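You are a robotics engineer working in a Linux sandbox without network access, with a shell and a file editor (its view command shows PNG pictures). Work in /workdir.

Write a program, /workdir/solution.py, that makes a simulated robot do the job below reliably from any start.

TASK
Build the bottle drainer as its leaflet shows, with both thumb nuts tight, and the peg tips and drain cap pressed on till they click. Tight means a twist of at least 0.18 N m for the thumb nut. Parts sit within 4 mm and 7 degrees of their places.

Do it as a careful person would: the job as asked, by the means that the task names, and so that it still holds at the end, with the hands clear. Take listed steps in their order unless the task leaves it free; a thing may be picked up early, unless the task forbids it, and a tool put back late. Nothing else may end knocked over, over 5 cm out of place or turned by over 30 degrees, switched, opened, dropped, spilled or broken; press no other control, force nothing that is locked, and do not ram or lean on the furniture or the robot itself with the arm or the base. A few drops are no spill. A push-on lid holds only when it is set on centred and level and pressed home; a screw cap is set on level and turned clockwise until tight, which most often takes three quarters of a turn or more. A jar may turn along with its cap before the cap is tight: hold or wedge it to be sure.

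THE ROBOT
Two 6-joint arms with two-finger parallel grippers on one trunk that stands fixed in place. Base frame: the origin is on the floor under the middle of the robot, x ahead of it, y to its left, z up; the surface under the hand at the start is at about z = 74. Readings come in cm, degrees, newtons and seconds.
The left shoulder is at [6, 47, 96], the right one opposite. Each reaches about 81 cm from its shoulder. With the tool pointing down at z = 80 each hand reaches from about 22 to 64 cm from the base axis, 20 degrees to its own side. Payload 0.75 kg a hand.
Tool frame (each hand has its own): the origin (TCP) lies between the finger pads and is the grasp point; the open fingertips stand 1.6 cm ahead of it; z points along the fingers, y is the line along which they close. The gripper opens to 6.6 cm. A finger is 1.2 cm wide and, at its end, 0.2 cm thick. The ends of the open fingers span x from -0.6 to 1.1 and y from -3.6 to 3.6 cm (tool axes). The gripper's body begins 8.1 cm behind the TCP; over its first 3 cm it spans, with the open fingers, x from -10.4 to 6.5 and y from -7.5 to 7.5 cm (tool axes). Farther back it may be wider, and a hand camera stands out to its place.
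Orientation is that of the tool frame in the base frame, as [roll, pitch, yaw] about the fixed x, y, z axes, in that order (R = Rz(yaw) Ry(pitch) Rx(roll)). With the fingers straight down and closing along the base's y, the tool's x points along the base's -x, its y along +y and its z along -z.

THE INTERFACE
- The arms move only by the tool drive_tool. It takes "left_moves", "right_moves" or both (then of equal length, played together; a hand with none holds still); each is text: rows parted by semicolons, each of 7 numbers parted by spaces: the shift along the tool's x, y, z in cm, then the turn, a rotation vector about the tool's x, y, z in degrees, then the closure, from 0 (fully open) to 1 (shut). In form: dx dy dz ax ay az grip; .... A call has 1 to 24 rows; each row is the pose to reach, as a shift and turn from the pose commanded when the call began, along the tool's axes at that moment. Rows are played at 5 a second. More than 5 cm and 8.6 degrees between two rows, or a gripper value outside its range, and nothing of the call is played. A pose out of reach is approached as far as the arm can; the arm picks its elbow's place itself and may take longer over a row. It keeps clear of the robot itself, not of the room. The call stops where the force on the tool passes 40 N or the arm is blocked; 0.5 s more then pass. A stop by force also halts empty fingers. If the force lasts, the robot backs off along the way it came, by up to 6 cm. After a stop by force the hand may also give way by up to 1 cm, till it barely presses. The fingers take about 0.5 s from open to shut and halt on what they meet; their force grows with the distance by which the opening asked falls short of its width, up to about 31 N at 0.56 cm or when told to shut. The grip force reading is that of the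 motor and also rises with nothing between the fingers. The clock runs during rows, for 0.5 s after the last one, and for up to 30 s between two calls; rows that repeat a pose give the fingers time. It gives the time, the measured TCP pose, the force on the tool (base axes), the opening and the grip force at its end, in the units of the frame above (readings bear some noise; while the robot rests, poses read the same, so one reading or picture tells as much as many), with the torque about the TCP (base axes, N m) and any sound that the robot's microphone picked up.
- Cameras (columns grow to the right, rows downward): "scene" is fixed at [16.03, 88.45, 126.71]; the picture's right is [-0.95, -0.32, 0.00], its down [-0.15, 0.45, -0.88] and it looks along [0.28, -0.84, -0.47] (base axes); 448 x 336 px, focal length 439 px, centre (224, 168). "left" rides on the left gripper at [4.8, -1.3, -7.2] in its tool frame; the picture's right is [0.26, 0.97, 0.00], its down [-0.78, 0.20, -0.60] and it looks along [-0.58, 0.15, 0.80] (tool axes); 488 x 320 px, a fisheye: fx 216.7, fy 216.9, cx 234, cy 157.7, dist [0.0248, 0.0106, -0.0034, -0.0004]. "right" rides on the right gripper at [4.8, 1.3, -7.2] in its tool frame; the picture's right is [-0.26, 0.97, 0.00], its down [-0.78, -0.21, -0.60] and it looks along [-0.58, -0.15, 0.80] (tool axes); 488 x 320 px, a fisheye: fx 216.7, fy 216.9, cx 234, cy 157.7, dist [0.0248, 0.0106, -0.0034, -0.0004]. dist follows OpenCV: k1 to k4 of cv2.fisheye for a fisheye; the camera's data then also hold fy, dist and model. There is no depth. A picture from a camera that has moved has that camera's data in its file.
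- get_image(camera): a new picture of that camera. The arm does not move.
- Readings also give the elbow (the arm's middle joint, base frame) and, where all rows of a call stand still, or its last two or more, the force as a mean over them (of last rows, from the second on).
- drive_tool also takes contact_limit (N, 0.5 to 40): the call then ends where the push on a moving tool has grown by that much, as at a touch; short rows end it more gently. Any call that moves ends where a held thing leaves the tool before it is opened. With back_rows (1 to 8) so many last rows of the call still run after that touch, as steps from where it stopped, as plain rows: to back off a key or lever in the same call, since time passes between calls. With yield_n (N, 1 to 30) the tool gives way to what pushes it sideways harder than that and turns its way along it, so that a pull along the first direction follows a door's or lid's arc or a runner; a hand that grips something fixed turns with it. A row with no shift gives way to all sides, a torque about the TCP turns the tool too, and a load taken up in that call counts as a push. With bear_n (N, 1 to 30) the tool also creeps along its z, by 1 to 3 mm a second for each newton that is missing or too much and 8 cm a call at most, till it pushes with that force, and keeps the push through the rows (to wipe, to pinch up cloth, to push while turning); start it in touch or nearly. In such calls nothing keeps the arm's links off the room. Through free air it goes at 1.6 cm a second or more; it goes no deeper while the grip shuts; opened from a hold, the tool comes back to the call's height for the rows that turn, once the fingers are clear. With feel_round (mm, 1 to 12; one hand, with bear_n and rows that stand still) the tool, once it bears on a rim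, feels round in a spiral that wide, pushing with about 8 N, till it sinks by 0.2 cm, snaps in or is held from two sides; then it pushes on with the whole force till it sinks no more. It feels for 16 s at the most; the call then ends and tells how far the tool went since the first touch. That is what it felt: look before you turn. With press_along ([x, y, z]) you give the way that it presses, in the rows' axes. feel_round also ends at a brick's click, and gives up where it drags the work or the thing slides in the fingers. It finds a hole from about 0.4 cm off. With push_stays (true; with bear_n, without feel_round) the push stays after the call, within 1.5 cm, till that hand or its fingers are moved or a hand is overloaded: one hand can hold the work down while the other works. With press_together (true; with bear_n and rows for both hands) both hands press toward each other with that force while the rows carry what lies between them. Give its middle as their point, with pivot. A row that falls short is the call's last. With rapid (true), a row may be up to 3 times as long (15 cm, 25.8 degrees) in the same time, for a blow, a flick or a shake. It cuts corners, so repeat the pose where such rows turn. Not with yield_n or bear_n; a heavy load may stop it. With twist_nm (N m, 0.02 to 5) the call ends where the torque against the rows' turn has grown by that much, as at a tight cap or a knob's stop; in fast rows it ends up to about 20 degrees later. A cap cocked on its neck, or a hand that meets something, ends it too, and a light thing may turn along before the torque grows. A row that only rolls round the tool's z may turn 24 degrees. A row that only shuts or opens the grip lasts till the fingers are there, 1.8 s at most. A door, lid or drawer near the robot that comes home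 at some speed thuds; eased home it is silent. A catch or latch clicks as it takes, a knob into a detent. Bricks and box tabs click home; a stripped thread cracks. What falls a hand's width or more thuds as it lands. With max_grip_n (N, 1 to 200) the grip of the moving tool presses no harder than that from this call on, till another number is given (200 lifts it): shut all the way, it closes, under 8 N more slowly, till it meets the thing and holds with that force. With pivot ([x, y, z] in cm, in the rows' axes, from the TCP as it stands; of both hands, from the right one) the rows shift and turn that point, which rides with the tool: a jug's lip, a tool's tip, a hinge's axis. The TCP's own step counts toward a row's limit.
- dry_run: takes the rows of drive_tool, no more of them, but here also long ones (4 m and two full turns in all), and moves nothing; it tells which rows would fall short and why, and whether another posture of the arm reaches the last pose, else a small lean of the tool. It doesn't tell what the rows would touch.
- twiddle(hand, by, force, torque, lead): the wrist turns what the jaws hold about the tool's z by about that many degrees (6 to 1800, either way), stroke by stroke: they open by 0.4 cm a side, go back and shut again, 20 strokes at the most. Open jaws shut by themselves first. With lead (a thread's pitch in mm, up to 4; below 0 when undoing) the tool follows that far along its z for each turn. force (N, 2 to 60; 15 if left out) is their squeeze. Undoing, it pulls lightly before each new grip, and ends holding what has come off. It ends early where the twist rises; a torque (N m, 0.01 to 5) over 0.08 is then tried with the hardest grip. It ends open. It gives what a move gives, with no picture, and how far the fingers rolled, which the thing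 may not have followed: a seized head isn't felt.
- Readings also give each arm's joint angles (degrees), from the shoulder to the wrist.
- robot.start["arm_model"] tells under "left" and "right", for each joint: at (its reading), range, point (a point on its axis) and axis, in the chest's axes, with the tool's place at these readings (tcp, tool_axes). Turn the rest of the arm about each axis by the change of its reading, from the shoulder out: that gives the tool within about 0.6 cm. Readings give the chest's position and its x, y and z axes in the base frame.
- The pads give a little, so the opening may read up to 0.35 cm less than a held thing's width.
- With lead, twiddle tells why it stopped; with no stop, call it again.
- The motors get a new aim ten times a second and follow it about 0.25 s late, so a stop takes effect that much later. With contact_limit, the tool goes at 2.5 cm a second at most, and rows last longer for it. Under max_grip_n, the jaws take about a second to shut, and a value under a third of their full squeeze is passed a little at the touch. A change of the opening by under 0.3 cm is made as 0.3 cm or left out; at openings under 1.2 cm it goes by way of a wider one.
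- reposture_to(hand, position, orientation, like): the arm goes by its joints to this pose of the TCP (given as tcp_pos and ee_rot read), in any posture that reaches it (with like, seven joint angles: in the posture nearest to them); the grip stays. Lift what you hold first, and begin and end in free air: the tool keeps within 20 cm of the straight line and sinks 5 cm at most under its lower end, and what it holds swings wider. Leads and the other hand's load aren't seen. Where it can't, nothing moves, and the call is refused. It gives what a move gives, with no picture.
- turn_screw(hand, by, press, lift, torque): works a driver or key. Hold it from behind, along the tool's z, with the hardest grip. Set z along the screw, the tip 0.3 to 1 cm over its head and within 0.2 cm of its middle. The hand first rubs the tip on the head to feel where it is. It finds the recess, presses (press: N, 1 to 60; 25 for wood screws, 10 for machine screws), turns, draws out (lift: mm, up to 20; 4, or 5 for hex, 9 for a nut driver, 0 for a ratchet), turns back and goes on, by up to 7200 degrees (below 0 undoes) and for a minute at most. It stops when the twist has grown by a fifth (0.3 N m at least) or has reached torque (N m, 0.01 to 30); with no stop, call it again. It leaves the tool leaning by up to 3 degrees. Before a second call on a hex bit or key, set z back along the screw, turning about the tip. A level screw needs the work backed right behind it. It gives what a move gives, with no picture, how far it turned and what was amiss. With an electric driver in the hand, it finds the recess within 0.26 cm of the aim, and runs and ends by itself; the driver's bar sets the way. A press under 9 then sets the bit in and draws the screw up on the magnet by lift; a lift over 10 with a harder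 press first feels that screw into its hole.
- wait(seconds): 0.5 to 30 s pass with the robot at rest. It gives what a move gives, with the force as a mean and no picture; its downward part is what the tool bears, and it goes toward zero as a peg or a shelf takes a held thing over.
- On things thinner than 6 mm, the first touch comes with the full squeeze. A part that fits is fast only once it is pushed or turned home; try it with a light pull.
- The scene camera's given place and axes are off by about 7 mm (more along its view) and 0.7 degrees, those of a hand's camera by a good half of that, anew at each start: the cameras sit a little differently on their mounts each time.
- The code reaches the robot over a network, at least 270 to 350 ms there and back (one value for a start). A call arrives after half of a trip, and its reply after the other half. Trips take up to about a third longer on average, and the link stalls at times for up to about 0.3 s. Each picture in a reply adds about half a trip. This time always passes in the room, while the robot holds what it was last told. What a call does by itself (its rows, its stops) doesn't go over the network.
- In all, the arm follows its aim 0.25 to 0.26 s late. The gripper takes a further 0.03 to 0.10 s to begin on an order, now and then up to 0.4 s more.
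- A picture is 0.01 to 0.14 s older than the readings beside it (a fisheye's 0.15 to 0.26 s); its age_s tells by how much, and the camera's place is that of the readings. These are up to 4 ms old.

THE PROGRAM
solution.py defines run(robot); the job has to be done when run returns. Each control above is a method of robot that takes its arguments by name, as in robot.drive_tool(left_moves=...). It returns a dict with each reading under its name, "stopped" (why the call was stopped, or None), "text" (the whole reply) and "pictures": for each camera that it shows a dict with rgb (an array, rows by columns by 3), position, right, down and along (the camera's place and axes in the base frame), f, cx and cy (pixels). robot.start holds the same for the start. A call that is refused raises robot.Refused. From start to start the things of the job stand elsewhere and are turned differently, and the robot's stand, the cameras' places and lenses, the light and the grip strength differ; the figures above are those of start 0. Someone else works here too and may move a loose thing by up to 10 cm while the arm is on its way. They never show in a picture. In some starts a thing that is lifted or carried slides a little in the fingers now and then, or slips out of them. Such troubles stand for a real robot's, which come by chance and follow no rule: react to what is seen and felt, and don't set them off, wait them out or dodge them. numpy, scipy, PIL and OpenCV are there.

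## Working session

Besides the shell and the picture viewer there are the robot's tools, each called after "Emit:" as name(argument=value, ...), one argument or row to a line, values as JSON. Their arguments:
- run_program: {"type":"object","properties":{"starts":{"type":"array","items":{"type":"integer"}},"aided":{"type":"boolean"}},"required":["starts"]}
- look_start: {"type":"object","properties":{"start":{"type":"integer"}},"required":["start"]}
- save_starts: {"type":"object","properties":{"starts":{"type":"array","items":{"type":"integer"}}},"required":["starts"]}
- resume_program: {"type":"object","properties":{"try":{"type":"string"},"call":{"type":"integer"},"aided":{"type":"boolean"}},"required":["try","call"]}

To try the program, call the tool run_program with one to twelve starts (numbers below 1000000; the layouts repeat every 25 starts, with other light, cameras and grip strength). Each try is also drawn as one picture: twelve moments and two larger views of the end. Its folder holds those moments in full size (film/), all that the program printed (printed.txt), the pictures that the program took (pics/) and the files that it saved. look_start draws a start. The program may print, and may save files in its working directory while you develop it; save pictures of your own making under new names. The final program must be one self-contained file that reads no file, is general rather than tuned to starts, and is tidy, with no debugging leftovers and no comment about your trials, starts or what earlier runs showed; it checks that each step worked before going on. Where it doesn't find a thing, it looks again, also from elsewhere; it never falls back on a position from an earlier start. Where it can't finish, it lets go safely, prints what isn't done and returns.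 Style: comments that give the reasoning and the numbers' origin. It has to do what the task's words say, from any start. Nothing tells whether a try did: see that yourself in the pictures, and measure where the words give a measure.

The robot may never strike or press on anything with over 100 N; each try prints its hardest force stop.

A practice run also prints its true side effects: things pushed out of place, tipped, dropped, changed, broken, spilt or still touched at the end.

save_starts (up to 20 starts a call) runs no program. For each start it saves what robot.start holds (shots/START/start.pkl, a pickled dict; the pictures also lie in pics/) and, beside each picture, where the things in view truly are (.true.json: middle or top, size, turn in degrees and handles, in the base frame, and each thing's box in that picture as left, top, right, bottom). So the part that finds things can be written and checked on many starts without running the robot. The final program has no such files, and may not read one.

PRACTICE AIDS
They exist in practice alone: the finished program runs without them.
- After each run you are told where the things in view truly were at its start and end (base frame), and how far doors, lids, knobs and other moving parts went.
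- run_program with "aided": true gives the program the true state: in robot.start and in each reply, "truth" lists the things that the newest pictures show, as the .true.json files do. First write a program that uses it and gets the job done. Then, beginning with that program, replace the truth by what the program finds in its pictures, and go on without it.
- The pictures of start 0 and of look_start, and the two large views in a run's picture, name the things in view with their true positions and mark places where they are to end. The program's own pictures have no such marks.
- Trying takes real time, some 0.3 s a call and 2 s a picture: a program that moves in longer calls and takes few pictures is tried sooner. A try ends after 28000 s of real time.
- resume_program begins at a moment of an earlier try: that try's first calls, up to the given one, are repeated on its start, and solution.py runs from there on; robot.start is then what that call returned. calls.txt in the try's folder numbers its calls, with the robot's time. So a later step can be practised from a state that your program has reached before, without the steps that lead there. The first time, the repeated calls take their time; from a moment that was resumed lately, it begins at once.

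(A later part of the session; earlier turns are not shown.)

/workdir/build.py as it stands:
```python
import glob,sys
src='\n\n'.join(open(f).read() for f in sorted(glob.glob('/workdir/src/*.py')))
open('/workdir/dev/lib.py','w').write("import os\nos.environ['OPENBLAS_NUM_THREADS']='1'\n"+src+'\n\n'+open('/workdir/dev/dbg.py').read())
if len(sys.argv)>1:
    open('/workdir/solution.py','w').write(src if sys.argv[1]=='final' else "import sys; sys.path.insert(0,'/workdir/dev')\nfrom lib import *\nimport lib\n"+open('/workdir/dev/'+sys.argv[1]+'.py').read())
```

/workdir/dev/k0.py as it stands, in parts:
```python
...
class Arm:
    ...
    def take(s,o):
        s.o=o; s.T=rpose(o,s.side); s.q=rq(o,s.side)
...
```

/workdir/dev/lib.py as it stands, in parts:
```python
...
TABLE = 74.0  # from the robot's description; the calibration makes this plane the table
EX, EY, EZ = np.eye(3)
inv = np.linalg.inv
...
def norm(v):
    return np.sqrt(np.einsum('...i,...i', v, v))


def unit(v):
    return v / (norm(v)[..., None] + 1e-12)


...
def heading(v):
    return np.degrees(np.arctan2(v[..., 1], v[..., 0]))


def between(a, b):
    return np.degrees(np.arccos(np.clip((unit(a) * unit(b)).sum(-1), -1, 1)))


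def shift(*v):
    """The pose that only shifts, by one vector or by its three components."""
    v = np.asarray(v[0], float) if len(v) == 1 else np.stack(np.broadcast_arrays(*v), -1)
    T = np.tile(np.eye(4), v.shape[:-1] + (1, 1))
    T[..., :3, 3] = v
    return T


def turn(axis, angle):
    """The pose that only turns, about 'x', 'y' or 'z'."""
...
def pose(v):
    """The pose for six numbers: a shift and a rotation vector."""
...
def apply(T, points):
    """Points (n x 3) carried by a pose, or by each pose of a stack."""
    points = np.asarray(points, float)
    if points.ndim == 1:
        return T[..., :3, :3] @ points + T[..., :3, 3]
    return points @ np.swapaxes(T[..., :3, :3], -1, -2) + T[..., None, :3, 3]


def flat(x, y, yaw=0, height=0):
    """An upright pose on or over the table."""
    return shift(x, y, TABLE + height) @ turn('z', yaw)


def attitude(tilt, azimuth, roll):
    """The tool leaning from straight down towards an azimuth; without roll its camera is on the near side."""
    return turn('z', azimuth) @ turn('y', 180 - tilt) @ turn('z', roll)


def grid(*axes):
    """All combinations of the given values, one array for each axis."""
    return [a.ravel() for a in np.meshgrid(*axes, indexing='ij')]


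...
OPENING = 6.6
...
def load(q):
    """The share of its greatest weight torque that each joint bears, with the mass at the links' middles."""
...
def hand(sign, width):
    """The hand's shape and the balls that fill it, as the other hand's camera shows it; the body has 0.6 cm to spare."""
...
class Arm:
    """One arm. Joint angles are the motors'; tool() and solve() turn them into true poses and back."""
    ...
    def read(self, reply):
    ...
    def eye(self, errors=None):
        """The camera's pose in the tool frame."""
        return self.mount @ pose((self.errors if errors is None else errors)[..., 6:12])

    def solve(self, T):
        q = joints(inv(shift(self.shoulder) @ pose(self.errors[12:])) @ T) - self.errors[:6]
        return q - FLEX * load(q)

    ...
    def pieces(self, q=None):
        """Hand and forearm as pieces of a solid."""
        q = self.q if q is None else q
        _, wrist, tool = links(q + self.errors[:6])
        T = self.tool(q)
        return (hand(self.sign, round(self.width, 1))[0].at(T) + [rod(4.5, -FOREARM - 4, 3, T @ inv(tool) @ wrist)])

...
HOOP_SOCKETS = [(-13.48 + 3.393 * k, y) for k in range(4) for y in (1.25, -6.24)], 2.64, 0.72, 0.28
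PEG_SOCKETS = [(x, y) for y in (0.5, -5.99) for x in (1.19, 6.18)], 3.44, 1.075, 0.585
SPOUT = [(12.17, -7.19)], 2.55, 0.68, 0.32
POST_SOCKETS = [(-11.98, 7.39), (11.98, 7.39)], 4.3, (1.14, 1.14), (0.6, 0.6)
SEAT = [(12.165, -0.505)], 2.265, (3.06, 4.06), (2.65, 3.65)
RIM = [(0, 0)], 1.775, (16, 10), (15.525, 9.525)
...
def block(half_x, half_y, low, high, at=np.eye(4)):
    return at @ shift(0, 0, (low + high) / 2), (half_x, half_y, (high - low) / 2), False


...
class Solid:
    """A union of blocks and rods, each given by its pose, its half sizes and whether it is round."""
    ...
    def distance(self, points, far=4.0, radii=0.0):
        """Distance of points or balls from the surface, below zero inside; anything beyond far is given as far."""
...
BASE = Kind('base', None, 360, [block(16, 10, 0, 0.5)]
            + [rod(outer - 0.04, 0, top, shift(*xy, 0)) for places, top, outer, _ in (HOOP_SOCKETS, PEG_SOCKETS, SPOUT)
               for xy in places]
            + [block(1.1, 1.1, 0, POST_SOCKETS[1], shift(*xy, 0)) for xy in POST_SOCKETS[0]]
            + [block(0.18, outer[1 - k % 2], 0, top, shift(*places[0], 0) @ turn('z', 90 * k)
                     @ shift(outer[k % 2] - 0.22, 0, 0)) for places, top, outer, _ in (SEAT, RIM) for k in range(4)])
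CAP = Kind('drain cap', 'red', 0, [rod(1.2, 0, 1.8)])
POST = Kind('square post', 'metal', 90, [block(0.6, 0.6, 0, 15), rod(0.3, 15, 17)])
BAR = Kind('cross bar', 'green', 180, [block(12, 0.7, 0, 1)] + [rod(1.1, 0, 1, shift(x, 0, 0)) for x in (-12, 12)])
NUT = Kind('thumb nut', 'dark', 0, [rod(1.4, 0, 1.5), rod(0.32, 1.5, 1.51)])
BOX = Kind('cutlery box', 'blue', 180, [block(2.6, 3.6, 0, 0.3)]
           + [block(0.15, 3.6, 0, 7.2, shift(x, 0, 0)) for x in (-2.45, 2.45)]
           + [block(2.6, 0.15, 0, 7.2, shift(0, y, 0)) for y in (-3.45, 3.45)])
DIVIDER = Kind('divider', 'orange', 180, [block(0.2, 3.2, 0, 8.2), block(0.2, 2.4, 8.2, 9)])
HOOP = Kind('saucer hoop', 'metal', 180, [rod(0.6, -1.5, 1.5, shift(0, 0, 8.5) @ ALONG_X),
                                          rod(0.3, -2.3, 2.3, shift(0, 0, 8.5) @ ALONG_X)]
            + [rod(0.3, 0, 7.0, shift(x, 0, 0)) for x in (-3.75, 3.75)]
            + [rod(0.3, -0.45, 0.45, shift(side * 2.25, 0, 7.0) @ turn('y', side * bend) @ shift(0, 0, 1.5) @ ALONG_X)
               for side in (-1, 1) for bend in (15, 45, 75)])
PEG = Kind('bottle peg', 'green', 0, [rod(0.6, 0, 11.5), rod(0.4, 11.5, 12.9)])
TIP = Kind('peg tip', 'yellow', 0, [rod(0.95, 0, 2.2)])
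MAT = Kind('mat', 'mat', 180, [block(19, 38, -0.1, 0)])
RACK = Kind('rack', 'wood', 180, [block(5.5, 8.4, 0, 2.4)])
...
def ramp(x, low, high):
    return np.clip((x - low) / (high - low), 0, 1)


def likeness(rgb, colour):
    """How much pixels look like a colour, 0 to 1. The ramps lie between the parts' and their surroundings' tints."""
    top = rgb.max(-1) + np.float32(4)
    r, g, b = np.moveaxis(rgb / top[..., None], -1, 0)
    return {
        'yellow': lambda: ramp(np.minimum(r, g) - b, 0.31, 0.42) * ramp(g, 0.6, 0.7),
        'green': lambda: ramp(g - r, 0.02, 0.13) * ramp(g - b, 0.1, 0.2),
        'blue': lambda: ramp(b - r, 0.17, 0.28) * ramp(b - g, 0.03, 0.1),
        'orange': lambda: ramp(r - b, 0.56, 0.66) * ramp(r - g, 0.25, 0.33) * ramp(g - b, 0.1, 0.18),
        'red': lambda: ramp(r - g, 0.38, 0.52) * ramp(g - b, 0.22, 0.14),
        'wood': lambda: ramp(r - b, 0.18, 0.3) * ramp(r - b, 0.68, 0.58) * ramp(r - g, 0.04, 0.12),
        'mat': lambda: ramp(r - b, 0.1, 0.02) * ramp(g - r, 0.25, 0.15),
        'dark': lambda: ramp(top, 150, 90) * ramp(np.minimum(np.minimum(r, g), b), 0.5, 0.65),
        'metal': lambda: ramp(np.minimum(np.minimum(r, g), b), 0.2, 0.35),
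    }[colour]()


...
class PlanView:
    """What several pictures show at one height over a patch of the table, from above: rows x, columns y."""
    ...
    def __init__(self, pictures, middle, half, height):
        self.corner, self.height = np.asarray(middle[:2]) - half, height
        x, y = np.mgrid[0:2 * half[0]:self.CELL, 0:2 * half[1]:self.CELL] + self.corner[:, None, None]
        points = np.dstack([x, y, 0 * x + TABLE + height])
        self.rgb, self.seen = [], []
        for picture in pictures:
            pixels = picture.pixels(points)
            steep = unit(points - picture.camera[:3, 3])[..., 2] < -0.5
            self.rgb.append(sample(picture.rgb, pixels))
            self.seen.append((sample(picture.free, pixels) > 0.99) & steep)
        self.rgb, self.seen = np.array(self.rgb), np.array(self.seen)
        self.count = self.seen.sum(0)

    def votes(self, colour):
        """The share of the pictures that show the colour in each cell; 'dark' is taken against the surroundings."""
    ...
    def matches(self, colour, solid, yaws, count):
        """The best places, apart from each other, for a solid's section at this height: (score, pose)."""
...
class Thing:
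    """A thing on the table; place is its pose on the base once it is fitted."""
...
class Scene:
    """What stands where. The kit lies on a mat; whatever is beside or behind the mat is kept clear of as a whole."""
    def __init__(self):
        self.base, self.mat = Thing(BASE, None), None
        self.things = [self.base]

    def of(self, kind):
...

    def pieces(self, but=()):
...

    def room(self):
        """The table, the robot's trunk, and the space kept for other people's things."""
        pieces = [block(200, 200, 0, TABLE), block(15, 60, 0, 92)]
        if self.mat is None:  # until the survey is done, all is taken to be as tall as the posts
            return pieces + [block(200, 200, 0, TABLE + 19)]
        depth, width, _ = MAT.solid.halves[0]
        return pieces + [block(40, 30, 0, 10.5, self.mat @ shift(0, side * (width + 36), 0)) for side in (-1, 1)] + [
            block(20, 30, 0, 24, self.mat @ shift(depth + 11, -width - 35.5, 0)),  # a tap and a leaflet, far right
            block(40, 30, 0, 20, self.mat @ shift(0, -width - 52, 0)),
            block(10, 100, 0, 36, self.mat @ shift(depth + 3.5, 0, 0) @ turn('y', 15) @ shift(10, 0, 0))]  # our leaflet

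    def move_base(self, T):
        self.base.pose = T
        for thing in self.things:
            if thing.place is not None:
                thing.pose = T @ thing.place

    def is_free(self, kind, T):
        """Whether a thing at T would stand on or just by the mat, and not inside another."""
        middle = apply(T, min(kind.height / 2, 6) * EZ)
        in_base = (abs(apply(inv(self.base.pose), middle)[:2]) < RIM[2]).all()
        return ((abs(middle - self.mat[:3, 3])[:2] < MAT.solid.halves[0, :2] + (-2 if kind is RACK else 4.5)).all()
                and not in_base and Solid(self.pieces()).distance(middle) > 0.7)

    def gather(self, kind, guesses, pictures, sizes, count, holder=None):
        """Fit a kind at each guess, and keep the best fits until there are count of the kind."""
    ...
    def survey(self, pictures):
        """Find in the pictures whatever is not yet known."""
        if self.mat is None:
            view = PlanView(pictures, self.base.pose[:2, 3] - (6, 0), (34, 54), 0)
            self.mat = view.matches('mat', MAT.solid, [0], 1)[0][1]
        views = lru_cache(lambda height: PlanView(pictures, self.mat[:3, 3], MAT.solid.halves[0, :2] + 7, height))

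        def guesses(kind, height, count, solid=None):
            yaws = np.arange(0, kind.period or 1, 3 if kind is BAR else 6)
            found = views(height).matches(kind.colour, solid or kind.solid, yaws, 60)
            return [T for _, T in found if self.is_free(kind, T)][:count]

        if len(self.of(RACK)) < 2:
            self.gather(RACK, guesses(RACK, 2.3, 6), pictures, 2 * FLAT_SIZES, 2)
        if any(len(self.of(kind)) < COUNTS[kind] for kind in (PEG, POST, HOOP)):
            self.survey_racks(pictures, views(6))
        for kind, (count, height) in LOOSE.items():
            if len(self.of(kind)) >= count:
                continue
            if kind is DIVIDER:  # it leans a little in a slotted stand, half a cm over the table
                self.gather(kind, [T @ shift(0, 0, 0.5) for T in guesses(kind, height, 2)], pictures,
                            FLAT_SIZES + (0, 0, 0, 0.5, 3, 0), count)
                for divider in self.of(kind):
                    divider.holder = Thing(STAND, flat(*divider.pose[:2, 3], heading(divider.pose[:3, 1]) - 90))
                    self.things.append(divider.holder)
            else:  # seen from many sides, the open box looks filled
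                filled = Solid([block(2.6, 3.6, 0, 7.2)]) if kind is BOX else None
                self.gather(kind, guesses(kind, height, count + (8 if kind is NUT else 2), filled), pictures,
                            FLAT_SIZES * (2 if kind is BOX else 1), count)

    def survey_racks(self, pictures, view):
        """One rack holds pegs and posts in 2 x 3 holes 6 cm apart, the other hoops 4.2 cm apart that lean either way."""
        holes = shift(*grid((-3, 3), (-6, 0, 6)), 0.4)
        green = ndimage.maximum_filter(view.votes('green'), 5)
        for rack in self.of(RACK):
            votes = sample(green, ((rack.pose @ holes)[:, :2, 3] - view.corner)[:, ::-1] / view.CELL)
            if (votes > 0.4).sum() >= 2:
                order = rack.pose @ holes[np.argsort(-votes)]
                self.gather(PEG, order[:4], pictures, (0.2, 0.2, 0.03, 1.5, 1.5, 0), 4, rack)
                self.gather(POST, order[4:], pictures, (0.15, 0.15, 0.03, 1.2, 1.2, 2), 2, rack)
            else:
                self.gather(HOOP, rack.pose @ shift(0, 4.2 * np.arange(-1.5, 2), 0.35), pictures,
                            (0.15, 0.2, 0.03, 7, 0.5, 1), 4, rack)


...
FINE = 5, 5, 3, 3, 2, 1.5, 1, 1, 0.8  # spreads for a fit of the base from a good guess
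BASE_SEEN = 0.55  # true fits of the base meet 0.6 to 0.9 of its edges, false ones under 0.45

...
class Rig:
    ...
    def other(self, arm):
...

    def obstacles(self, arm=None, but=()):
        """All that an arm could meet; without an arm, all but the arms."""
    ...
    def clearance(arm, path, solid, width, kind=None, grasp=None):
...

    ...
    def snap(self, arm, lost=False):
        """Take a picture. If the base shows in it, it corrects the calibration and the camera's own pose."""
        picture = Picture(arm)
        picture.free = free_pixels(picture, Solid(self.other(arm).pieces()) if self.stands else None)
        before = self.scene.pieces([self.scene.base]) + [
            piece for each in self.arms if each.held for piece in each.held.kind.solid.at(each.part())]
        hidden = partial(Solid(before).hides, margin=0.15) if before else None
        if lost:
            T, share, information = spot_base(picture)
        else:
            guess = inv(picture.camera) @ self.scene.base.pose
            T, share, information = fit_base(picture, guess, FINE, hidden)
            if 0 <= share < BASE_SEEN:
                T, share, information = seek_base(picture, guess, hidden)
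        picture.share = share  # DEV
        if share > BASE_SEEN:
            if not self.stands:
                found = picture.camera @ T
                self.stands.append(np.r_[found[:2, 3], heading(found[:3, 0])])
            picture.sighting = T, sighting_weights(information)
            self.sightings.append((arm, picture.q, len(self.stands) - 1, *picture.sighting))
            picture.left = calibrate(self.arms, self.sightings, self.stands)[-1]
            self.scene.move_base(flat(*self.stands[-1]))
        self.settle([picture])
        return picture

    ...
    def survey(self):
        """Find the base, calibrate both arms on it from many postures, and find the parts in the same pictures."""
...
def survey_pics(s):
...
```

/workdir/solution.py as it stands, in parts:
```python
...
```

View /workdir/v/a.png

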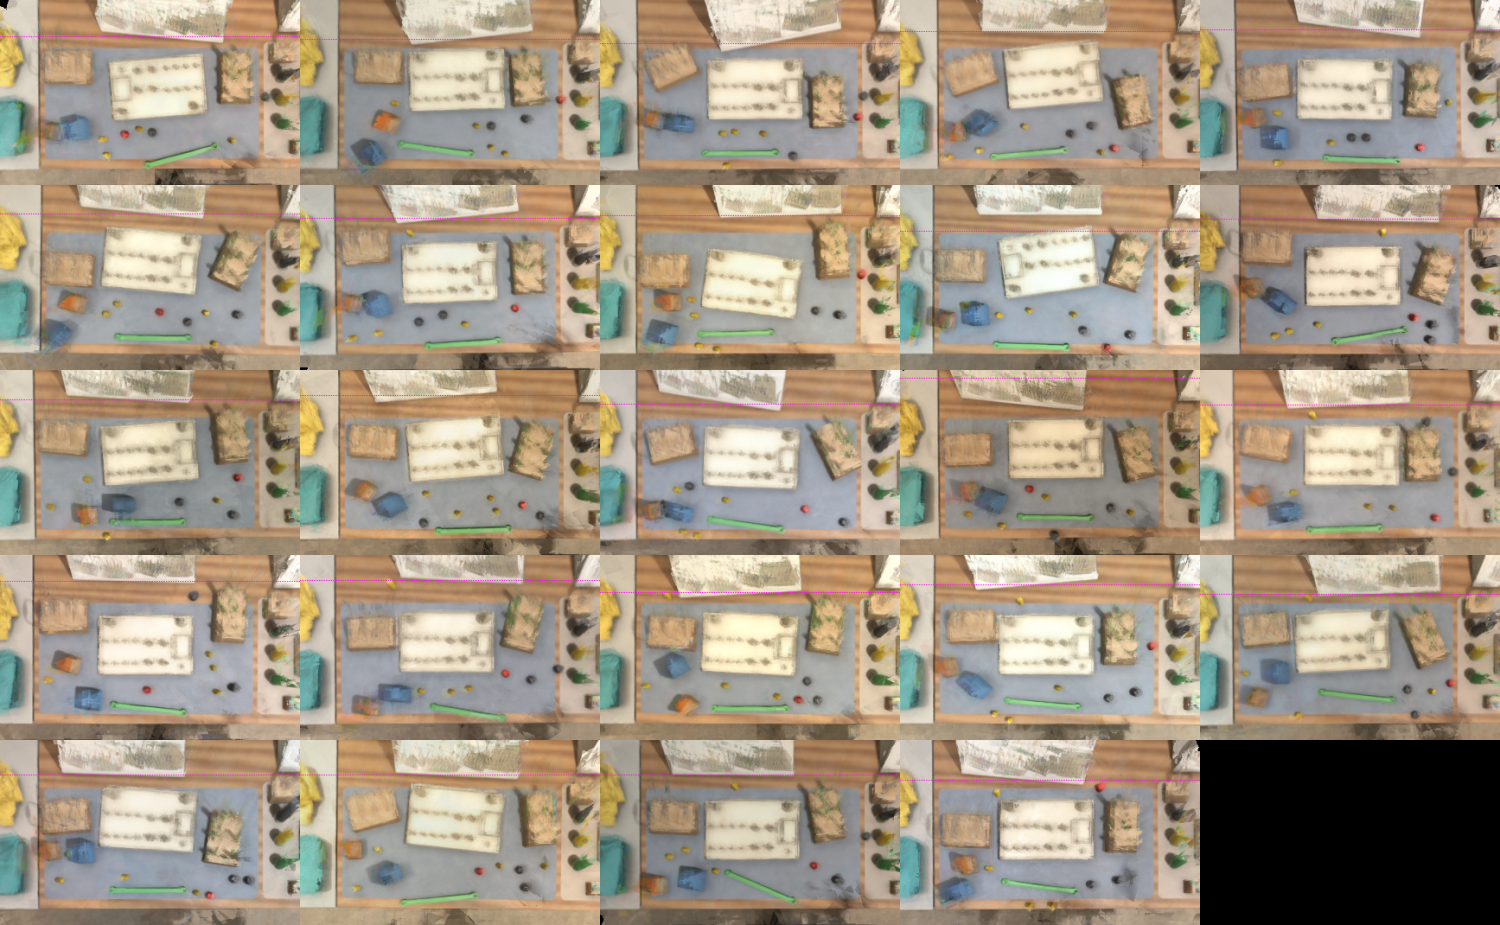

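```bash
cd /workdir && python - <<'E'
s=open('src/f_see.py').read()
s=s.replace("""        'dark': lambda""","""        'paper': lambda: ramp(top, 110, 150) * ramp(b, 0.62, 0.72) * ramp(g, 0.8, 0.88),
        'dark': lambda""")
s=s.replace("""        points = np.dstack([x, y, 0 * x + TABLE + height])
""","""        self.points = points = np.dstack([x, y, 0 * x + TABLE + height])
""")
open('src/f_see.py','w').write(s)
s=open('src/g_scene.py').read()
s=s.replace("self.base, self.mat = Thing(BASE, None), None","self.base, self.mat, self.leaflet = Thing(BASE, None), None, None")
a=s.index("        return pieces + [block(40, 30");b=s.index("    def move_base")
s=s[:a]+'''        return pieces + [block(40, 30, 0, 10.5, self.mat @ shift(0, side * (width + 36), 0)) for side in (-1, 1)] + [
            block(20, 30, 0, 24, self.mat @ shift(depth + 11, -width - 35.5, 0)),  # the next kit's tap, far right
            block(20, 30, 0, 34, self.mat @ shift(depth + 25, -width - 28, 0)),  # and its leaflet
            block(40, 30, 0, 20, self.mat @ shift(0, -width - 52, 0)),
            block(10, 100, 0, 60, self.mat @ shift(depth + 30, 0, 0)),
            block(10, 24, 0, 36, self.leaflet @ turn('y', 15) @ shift(10, 0, 0))]  # our leaflet leans back

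'''+s[b:]
s=s.replace('''        return ((abs(middle - self.mat[:3, 3])[:2] < MAT.solid.halves[0, :2] + (-2 if kind is RACK else 4.5)).all()
                and not in_base and Solid(self.pieces()).distance(middle) > 0.7)''','''        return ((abs(middle - self.mat[:3, 3])[:2] < MAT.solid.halves[0, :2] + (-2 if kind is RACK else (11, 5))).all()
                and not in_base and Solid(self.pieces() + self.room()[1:]).distance(middle) > 0.7)''')
s=s.replace('''            self.mat = view.matches('mat', MAT.solid, [0], 1)[0][1]
''','''            self.mat = view.matches('mat', MAT.solid, [0], 1)[0][1]
            self.find_leaflet(pictures)
''').replace("MAT.solid.halves[0, :2] + 7, height","MAT.solid.halves[0, :2] + (12, 7), height")
s=s.replace('''    def survey_racks(''','''    def find_leaflet(self, pictures):
        """The leaflet's foot is the straight line behind the mat across which paper begins most sharply."""
        view = PlanView(pictures, self.mat[:2, 3] + (27, 3), (9, 32), 0)
        paper, best = view.votes('paper'), 0
        middle = (view.points * paper[..., None]).sum((0, 1)) / (paper.sum() + 1e-9)
        self.leaflet = self.mat @ shift(21, 0, 0)
        for yaw in range(-16, 17):
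            T = flat(*middle[:2], yaw)
            strips = np.maximum(2 * apply(inv(T), view.points)[..., 0] + 60, 0).astype(int).ravel()
            rise = np.bincount(strips, np.gradient(paper, axis=0).ravel())
            if rise.max() > best:
                best, self.leaflet = rise.max(), T @ shift(rise.argmax() / 2 - 30, 0, 0)

    def survey_racks(''')
open('src/g_scene.py','w').write(s)
s=open('src/h_rig.py').read()
s=s.replace("BASE_SEEN = 0.55  # true fits of the base meet 0.6 to 0.9 of its edges, false ones under 0.45","BASE_SEEN = 0.45  # true fits of the base meet 0.5 to 0.9 of its edges, false ones under 0.45")
s=s.replace("if share > BASE_SEEN:","if share > BASE_SEEN + 0.1 * lost:")
open('src/h_rig.py','w').write(s)
E
cat > src/i_plan.py <<'E'
# ---------------------------------------------------------------- grasps
# A grasp is the tool's pose in the part's frame. The shoulders stand so far apart that the hands reach most
# of the table only leaning, so each kind has grasps with many leans; a negative one has the camera on top.
LEANS = np.arange(-60, 83, 7.5)


def pinch(at, floor, lean):
    """Fingers that close along the y axis of a frame on its z axis, and reach down to the height floor."""
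    c, s = np.cos(np.radians(lean)), abs(np.sin(np.radians(lean)))
    beyond = np.clip(0.9 * c / (s + 1e-9), 0.9, 1.7)  # how far the fingertips, 1.8 cm wide, reach past the axis
    return at @ shift(0, 0, floor + beyond * c + 0.9 * s) @ attitude(lean, 0, 0) @ shift(0, 0, beyond - 1.7)


class Handling:
    """How a kind is held and fitted.

    spots: (frame, floor, extra cost) of its pinches, all across the same width; places: its poses on the base;
    entry: how far above its place it first meets its seat; push: the force that takes it home (N).
    """

    def __init__(self, width, spots, places=(), entry=0.0, push=0.0):
        self.width, self.places, self.entry, self.push = width, list(places), entry, push
        self.grasps = np.concatenate([pinch(at, floor, LEANS) for at, floor, _ in spots])
        self.costs = np.concatenate([cost + (LEANS / 55) ** 2 + 0.25 * (LEANS < 0) for _, _, cost in spots])
        self.open, self.let_go = min(width + 1.8, OPENING), width + 0.9


HERE, ACROSS = np.eye(4), turn('z', 90)
HANDLING = {
    BASE: Handling(2.15, [(shift(*xy, 0) @ turn('z', yaw), 1.3, 0) for xy in PEG_SOCKETS[0][::2]
                          for yaw in range(0, 360, 20)]),
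    CAP: Handling(2.4, [(HERE, 0.4, 0), (HERE, 0.8, 0.4)], [shift(*SPOUT[0][0], 1.0)], 1.55, 20),
    POST: Handling(1.2, [(HERE, 12, 0), (HERE, 9.5, 0), (HERE, 7, 0)],
                   [shift(*xy, 0.5) for xy in POST_SOCKETS[0]], 3.8, 20),
    BAR: Handling(1.4, [(shift(x, 0, 0), 0.2, (x / 6) ** 2) for x in range(-6, 7, 2)],
                  [shift(0, POST_SOCKETS[0][0][1], 15.5)], 2.0, 8),
    NUT: Handling(2.8, [(HERE, 0.35, 0)], [shift(*xy, 16.5) for xy in POST_SOCKETS[0]], 1.0, 5),
    BOX: Handling(5.2, [(ACROSS @ shift(x, 0, 0), 4.6, abs(x) / 6) for x in (-2.2, 0, 2.2)],
                  [shift(*SEAT[0][0], 0.5)], 1.77, 20),
    DIVIDER: Handling(0.4, [(ACROSS @ shift(x, 0, 0), floor, abs(x) / 6) for x in (-1.8, 0, 1.8) for floor in (6.4, 3.5)],
                      [shift(*SEAT[0][0], 0.8)], 6.9, 15),
    HOOP: Handling(1.2, [(shift(0, 0, 8.5) @ turn('x', swing), -1.2, (swing / 45) ** 2) for swing in range(-45, 46, 15)],
                   [shift(x, -2.495, 0.5) @ ACROSS for x, _ in HOOP_SOCKETS[0][::2]], 2.14, 20),
    PEG: Handling(1.2, [(HERE, 8.6, 0), (HERE, 6, 0.1)], [shift(*xy, 0.5) for xy in PEG_SOCKETS[0]], 2.94, 20),
    TIP: Handling(1.9, [(HERE, 0.4, 0)], [shift(*xy, 12.0) for xy in PEG_SOCKETS[0]], 1.4, 20),
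}


def way_back(tool, in_air=False):
    """Where a hand stands off before it takes a part: back along its fingers, and up unless the part is handed over."""
    return shift(5 * unit(EZ * (not in_air) - tool[..., :3, 2])) @ tool


class Planner(Rig):
    """Chooses arms, grasps and meeting places by their cost: little lean, room to spare, joints off their limits."""

    def holds(self, arm, kind, T, solid, taking, rise=3.0):
        """Costs of all grasps (columns) on a part at T, for each turn that leaves it looking the same (rows)."""
        handling = HANDLING[kind]
        poses = T @ turn('z', np.arange(0, 360, kind.period or 15))
        tools = poses[:, None] @ handling.grasps
        q = arm.solve(np.array([tools, shift(rise * EZ) @ tools] + [way_back(tools)] * taking))
        slack = arm.slack(q).min(0)
        cost, good = np.full(slack.shape, np.inf), slack > (0.5 if taking else 2)
        if good.any():
            width = handling.open if taking else handling.let_go
            gap = self.clearance(arm, q[:, good].reshape(-1, 6), solid, width).reshape(len(q), -1).min(0)
            cost[good] = np.where(gap > 0.15, 0.4 / (abs(gap) + 0.2) + 4 / (slack[good] + 3), np.inf)
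        return cost + handling.costs, poses

    def best_holds(self, arm, kind, T, solid, taking, rise=3.0):
        """For each grasp its least cost over the part's turns, and the part's pose that goes with it."""
        cost, poses = self.holds(arm, kind, T, solid, taking, rise)
        return cost.min(0), poses[cost.argmin(0)]

    def free_spots(self, thing, near, count, keep_out=()):
        """Poses on the mat, nearest to a point first, with room for a small part and the fingers round it."""
        x, y = grid(np.arange(-17, 17), np.arange(-34, 35))
        spots = apply(self.scene.mat, np.c_[x, y, 0 * x])
        solid = Solid(self.scene.pieces([thing]) + list(keep_out))
        spots = spots[(solid.distance(spots + 0.3 * EZ, 9.0) > 3.8) & (solid.distance(spots + 7 * EZ, 9.0) > 6)]
        chosen = []
        for spot in spots[np.argsort(norm(spots[:, :2] - near[:2]))]:
            if len(chosen) < count and all(norm(spot - other[:3, 3]) > 4 for other in chosen):
                chosen.append(shift(spot))
        return chosen

    def route(self, thing, goal, rise):
        """The cheapest way to bring a thing to a goal: (cost, legs), each leg (arm, grasp, from, to).

        Two legs meet on the table if the part is small, else in the air.
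        """
        kind, solid = thing.kind, self.obstacles(but=[thing])
        grasps = HANDLING[kind].grasps
        takes = {arm: self.best_holds(arm, kind, thing.pose, solid, True) for arm in self.arms}
        puts = {arm: self.best_holds(arm, kind, goal, solid, False, rise) for arm in self.arms}

        def leg(arm, take, put):
            k = np.argmin(take[0] + put[0])
            return take[0][k] + put[0][k], [(arm, grasps[k], take[1][k], put[1][k])]

        best = min((leg(arm, takes[arm], puts[arm]) for arm in self.arms), key=lambda route: route[0])
        if best[0] > 3.5 and kind.height < 3 and kind.period == 0:
            for spot in self.free_spots(thing, np.array([34, goal[1, 3] / 3]), 5):
                first = min((leg(arm, takes[arm], self.best_holds(arm, kind, spot, solid, False))
                             for arm in self.arms), key=lambda route: route[0])
                second = min((leg(arm, self.best_holds(arm, kind, spot, solid, True), puts[arm])
                              for arm in self.arms), key=lambda route: route[0])
                best = min(best, (0.8 + 0.2 * first[0] + second[0], first[1] + second[1]), key=lambda route: route[0])
        elif best[0] > 4 and kind is not BASE:
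            for giver in self.arms:
                best = min(best, self.hand_over_route(kind, giver, takes[giver], puts[self.other(giver)], solid),
                           key=lambda route: route[0])
        return best

    def hand_over_route(self, kind, giver, take, put, solid):
        """The best two grasps that leave room for each other, and a pose in the air where both arms reach them."""
        handling, taker = HANDLING[kind], self.other(giver)
        turns = turn('z', np.arange(0, 360, kind.period or 90))
        first, second, way = grid(np.flatnonzero(take[0] < np.inf), np.flatnonzero(put[0] < np.inf), np.arange(len(turns)))
        best = np.inf, []
        if not len(first):
            return best
        given, taken = handling.grasps[first], turns[way] @ handling.grasps[second]
        balls = hand(taker.sign, handling.open)[1]
        gap = hand(giver.sign, handling.width)[0].distance(
            apply(inv(given) @ taken, balls[:, :3]), 4.0, balls[:, 3] + ramp(-balls[:, 2], 0, 8) * 1.5).min(1)
        cost = np.where(gap > 0.7, 2.5 + 0.4 * take[0][first] + 1.5 * put[0][second] + 0.5 / (abs(gap) + 0.1), np.inf)
        x, y, height, yaw = grid((34, 40), (-8, 0, 8), (6, 12, 18), np.arange(0, 360, 15))
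        meetings = flat(x, y, yaw, height)
        for k in [k for k in np.argsort(cost)[:25] if cost[k] < np.inf]:
            if cost[k] + 0.3 > best[0]:
                break
            q = [arm.solve(np.array([tool, way_back(tool, True)]))
                 for arm, tool in ((giver, meetings @ given[k]), (taker, meetings @ taken[k]))]
            slack = Arm.slack(np.concatenate(q)).min(0)
            good = np.flatnonzero(slack > 3)
            if len(good):
                room = np.minimum(self.clearance(giver, q[0][0, good], solid, handling.open, kind, inv(given[k])),
                                  self.clearance(taker, q[1][0, good], solid, handling.open))
                total = np.where(room > 3, cost[k] + 4 / slack[good] + height[good] / 60, np.inf)
                if total.min() < best[0]:
                    T = meetings[good[total.argmin()]]
                    best = total.min(), [(giver, given[k], take[1][first[k]], T),
                                         (taker, handling.grasps[second[k]], T @ turns[way[k]], put[1][second[k]])]
        return best

    def base_goal(self):
        """Where to slide the base so that the hands reach it better, what lies in that way, and the way's space."""
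        scene, best = self.scene, (np.inf,)
        start = scene.base.pose
        others = [thing for thing in scene.things if thing is not scene.base and thing.holder is None]
        for pull, side in zip(*grid(np.arange(0, 25), np.arange(-4, 5))):
            goal = shift(-pull, side, 0) @ start
            if abs(side) > pull / 3 or goal[0, 3] - RIM[2][1] < scene.mat[0, 3] - MAT.solid.halves[0, 0] + 2:
                continue
            space = Solid(block(*RIM[2], 0, 3, shift(-pull * f, side * f, 0) @ start) for f in (0.3, 0.65, 1))
            still = Solid([block(*RIM[2], 0, 3, start)])
            met = []
            for thing in others:
                balls = apply(thing.pose, thing.kind.balls[:, :3]), 4.0, thing.kind.balls[:, 3]
                if space.distance(*balls).min() < min(2.5, still.distance(*balls).min() - 0.1):
                    met.append(thing)
            if all(thing.kind in (CAP, NUT, TIP) for thing in met):
                cost = max(norm(goal[:2, 3] - arm.shoulder[:2]) for arm in self.arms)
                best = min(best, (max(cost, 57) + 1.2 * len(met) + 0.05 * pull + 1.5 * (pull > 0), goal, met, space.pieces),
                           key=lambda choice: choice[0])
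        return best[1:]
E
python build.py; cat > t2.py <<'E'
import sys; sys.path.insert(0,'dev')
from lib import *
for s in range(int(sys.argv[1]),24,2):
    pics,old=survey_pics(s); arms,S,st,_=pickle.load(open(f'v/survey{s}.pkl','rb'))
    sc=Scene(); sc.move_base(old.base.pose); sc.survey(pics)
    print(s,len(sc.things),(sc.leaflet[:2,3]-sc.mat[:2,3]-(19,0)).round(1),round(heading(sc.leaflet[:3,0])),end='; ')
    pickle.dump((arms,S,st,sc),open(f'v/survey{s}.pkl','wb'))
E
python t2.py 0 > o0 & python t2.py 1 > o1; wait; cat o0 o1
cat > t3.py <<'E'
import sys; sys.path.insert(0,'dev')
from lib import *
for s in range(int(sys.argv[1]),24,2):
    arms,S,st,sc=pickle.load(open(f'v/survey{s}.pkl','rb')); t0=time.process_time()
    P=Planner.__new__(Planner); P.arms=arms; P.scene=sc
    for a in arms: a.goal=a.q; a.held=a.grasp=None
    def d(legs): return '+'.join('%s%.0f'%(a.side[0].upper(),between((T@G)[:3,2],-EZ)) for a,G,_,T in legs)
    goal,met,space=P.base_goal(); out=['%d: %s->%s'%(s,sc.base.pose[:2,3].round(),goal[:2,3].round())]
    for t in met:
        c,legs=min((P.route(t,T,2) for T in P.free_spots(t,t.pose[:3,3],3,space)),key=lambda r:r[0]); out.append('mv'+(d(legs) if c<99 else 'FAIL')); t.pose=legs[-1][3]
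    c,legs=P.route(sc.base,goal,3); out.append('drag'+(d(legs) if c<99 else 'FAIL')); sc.move_base(goal)
    for kind in list(HANDLING)[1:]:
        h=HANDLING[kind]; out.append('|'+kind.name.split()[-1][:3]); places=h.places
        src=np.mean([t.pose[1,3] for t in sc.of(kind)]); sh=arms[int(src<0)].shoulder
        for pl in sorted(places,key=lambda p:-norm((goal@p)[:3,3]-sh)):
            (c,legs),t=min(((P.route(t,goal@pl,h.entry+1),t) for t in sc.of(kind) if t.place is None),key=lambda r:r[0][0])
            out.append(d(legs) if c<99 else 'FAIL'); t.place=pl; t.pose=goal@pl
    print(*out,'%.0fs'%(time.process_time()-t0))
E
python t3.py 0 > o0 & python t3.py 1 > o1; wait; cat o0 o1
```

```text
0 24 [ 4.3 -3. ] -6; 2 24 [ 1.8 -5.5] 11; 4 24 [ 6.3 -3.9] -8; 6 24 [5.3 0.7] 6; 8 24 [6.3 3.7] 0; 10 24 [7.  8.2] -4; 12 24 [5.2 7.5] -9; 14 24 [4.6 3.1] 3; 16 24 [ 7.8 -1.4] -3; 18 24 [6.3 6.2] 5; 20 24 [4.6 8.3] -2; 22 24 [4.6 6.8] 0; 1 24 [ 3.3 -3.8] 6; 3 24 [5.5 3.5] 0; 5 24 [7.3 2.6] -6; 7 17 [ 5.9 -3.4] 2; 9 24 [ 4.5 -6.7] -2; 11 24 [7.3 8. ] 5; 13 24 [ 5.2 10. ] -6; 15 24 [7.7 5.3] -2; 17 23 [3.2 6.1] 3; 19 24 [ 3.1 -4.6] 2; 21 24 [4.8 0.9] -3; 23 24 [3.3 8.1] -5; 0: [50.  7.]->[43.  5.] mvL8 mvL8 mvL8 dragL8 |cap L8 |pos R45 R15 |bar L8 |nut L8 R8 |box L23 |div L8 |hoo L31 L30 L17 L15 |peg R45 R38 FAIL R23 |tip L15 L8 L8 R38 7s
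2: [58.  8.]->[58.  8.] dragL15 |cap R15 |pos R45+L60 FAIL |bar FAIL |nut L30 R8+R53 |box L45+R30 |div L38+R38 |hoo L15 L17 L17 L33 |peg L53 R45 R45 R30 |tip L38 L30 L23 L15 4s
4: [59.  6.]->[50.  4.] mvL8 mvR15 mvR23 dragL15 |cap R8 |pos R38+L60 R30 |bar L45 |nut R8+L38 R30 |box L45+R30 |div L45+R23 |hoo L8 L8 L8 L17 |peg R30 R23 R23 R15 |tip R23 L23 L23 L15 6s
6: [49. 14.]->[40. 12.] mvL15 mvL8 mvL8 dragL0 |cap R8 |pos R38+L60 R30 |bar L8 |nut L23 L8 |box L23 |div L15 |hoo L8 L0 L0 L0 |peg R30 R23 R23 R15 |tip L8 L8 L15 L15 5s
8: [58.  3.]->[48.  2.] mvR8 mvL30 mvR30 dragL30 |cap L30 |pos R45 R23 |bar L15 |nut L30 R8 |box L15 |div L8 |hoo FAIL L45 L45 L30 |peg R45 R38 FAIL R30 |tip L15 L30 R38 R30 6s
10: [56.  4.]->[56.  4.] dragL23 |cap R8 |pos R38+L60 R45 |bar R30+L60 |nut L30 R45 |box R38 |div L45+R23 |hoo L21 L17 L8 L8 |peg R45 R30 R30 R23 |tip R38 L30 L30 L23 4s
12: [60. 14.]->[53. 12.] mvR8 mvL8 dragL8 |cap R15 |pos R45+L60 FAIL |bar L45 |nut R45 L23 |box L38 |div L38 |hoo L8 L8 L8 L21 |peg R53 R38 R38 R30 |tip L23 L15 L15 L8 4s
14: [54.  3.]->[51.  3.] dragL15 |cap R8 |pos R38+L60 R30 |bar R23+L53 |nut R8+L23 R30 |box L45+R30 |div L53+R15 |hoo L15 L8 L8 L8 |peg R30 R23 R23 R15 |tip R23 L23 R15 L45 6s
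16: [54. 15.]->[54. 15.] dragL8 |cap L23 |pos R45+L60 FAIL |bar L45 |nut L38 R53 |box L30 |div L38 |hoo L8 L0 L0 L8 |peg L45 R53 R53 R38 |tip L15 L15 L8 L38 4s
18: [54.  4.]->[54.  4.] dragL15 |cap R8 |pos R38+L60 R45 |bar R23+L68 |nut L38 R38 |box L45+R30 |div L45+R23 |hoo L15 L17 L8 L27 |peg R38 R30 R30 R15 |tip R30 L30 L23 FAIL 8s
20: [62. 11.]->[53. 10.] mvL8 dragL15 |cap R8 |pos R68+L30 R53 |bar L53 |nut R8+L23 R38 |box L38 |div L45 |hoo L8 L8 L8 L17 |peg L45 R38 R38 R23 |tip L23 L15 L15 L15 5s
22: [49. 10.]->[49. 10.] dragL8 |cap R8 |pos R38+L60 R45 |bar L38 |nut R8+L15 R38 |box L38 |div L38 |hoo L8 L0 L0 L15 |peg R38 R30 R30 R23 |tip L15 L15 L8 FAIL 8s
1: [57.  7.]->[49.  7.] mvR15 mvR8 dragL15 |cap R8 |pos R38+L60 R38 |bar L38 |nut R15+L15 R30 |box L45 |div L23+R53 |hoo L8 L8 L8 L17 |peg R38 R23 R23 R15 |tip L23 L15 R15 L15 5s
3: [63. -6.]->[52. -7.] mvR23 mvR8 mvR8 dragR23 |cap R8 |pos R38+L60 R23 |bar L23+R60 |nut L38 R23 |box L23+R45 |div L53+R15 |hoo L33 L21 L17 L37 |peg R15 R8 R8 R0 |tip R15 R8 L38 L15+R8 9s
5: [58.  5.]->[47.  4.] mvL8 mvL8 mvL8 mvR8 mvR8 dragL15 |cap L23 |pos R38+L60 R30 |bar L45 |nut R8+L15 R23 |box L38 |div L53 |hoo L8 L17 L0 L0 |peg R23 R15 R15 R15 |tip R15 L15 R8 L8 7s
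numpy/_core/fromnumeric.py:3860: RuntimeWarning: Mean of empty slice.
  return _methods._mean(a, axis=axis, dtype=dtype,
numpy/_core/_methods.py:144: RuntimeWarning: invalid value encountered in scalar divide
  ret = ret.dtype.type(ret / rcount)
Traceback (most recent call last):
  File "/workdir/t3.py", line 16, in <module>
    (c,legs),t=min(((P.route(t,goal@pl,h.entry+1),t) for t in sc.of(kind) if t.place is None),key=lambda r:r[0][0])
               ~~~^^^^^^^^^^^^^^^^^^^^^^^^^^^^^^^^^^^^^^^^^^^^^^^^^^^^^^^^^^^^^^^^^^^^^^^^^^^^^^^^^^^^^^^^^^^^^^^^^
ValueError: min() iterable argument is empty
```

```bash
cd /workdir && python - <<'E'
s=open('src/g_scene.py').read()
s=s.replace("Solid(self.pieces() + self.room()[1:]).distance(middle) > 0.7)","Solid(self.pieces()).distance(middle) > 0.7\n                and Solid(self.room()[1:]).distance(middle) > -0.5)")
s=s.replace("""        views = lru_cache(lambda height: PlanView(pictures, self.mat[:3, 3], MAT.solid.halves[0, :2] + (12, 7), height))
""","""        views = lru_cache(lambda height: PlanView(pictures, self.mat[:2, 3] + (3, 0), MAT.solid.halves[0, :2] + (9, 7), height))
""")
s=s.replace("self.gather(RACK, guesses(RACK, 2.3, 6), pictures","self.gather(RACK, guesses(RACK, 2.3, 8), pictures")
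s=s.replace("(-2 if kind is RACK else (11, 5))","(0 if kind is RACK else (11, 5))")
open('src/g_scene.py','w').write(s)
E
python build.py; cat > t1.py <<'E'
import sys; sys.path.insert(0,'dev')
from lib import *
for s in (7,17):
    pics,old=survey_pics(s)
    sc=Scene(); sc.move_base(old.base.pose); sc.survey(pics); print(sc.mat[:2,3],len(sc.things),[(t.kind.name,t.pose[:2,3].round(1),round(t.share,2)) for t in sc.of(RACK)+sc.of(TIP)+sc.of(POST)])
    v=PlanView(pics, sc.mat[:2, 3] + (3, 0), MAT.solid.halves[0, :2] + (9, 7),2.3); print([(round(float(c),2),T[:2,3].round(),round(heading(T[:3,0]))) for c,T in v.matches('wood',RACK.solid,np.arange(0,180,6),6)])
E
python t1.py | sed 's/array//g;s/np.float64//g'
```

```text
[49.27  4.3 ] 17 [('rack', ([55. , 33.7]), (0.55)), ('peg tip', ([39.9, 23.1]), (0.57)), ('peg tip', ([45.3, 24.1]), (0.54)), ('peg tip', ([29.5, 21.4]), (0.5)), ('peg tip', ([28.3, 15.3]), (0.49))]
[(0.6, ([ 33., -35.]), 90), (0.54, ([55., 32.]), 0), (0.5, ([ 30., -32.]), 0), (0.46, ([72., 38.]), 90), (0.44, ([75., 35.]), 0), (0.43, ([ 72., -35.]), 90)]
[48.64 13.72] 24 [('rack', ([ 58.6, -12.9]), (0.61)), ('rack', ([57. , 39.7]), (0.52)), ('peg tip', ([39.2, 49.2]), (0.7)), ('peg tip', ([39.2, 22. ]), (0.67)), ('peg tip', ([35.6,  4. ]), (0.67)), ('peg tip', ([70. , 41.8]), (0.6)), ('square post', ([ 64.1, -16.8]), (0.79)), ('square post', ([ 65. , -10.8]), (0.75))]
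[(0.65, ([57., 40.]), 174), (0.55, ([ 32., -26.]), 90), (0.52, ([ 29., -23.]), 0), (0.47, ([ 71., -26.]), 90), (0.47, ([ 74., -23.]), 0), (0.45, ([73., 48.]), 90)]
```

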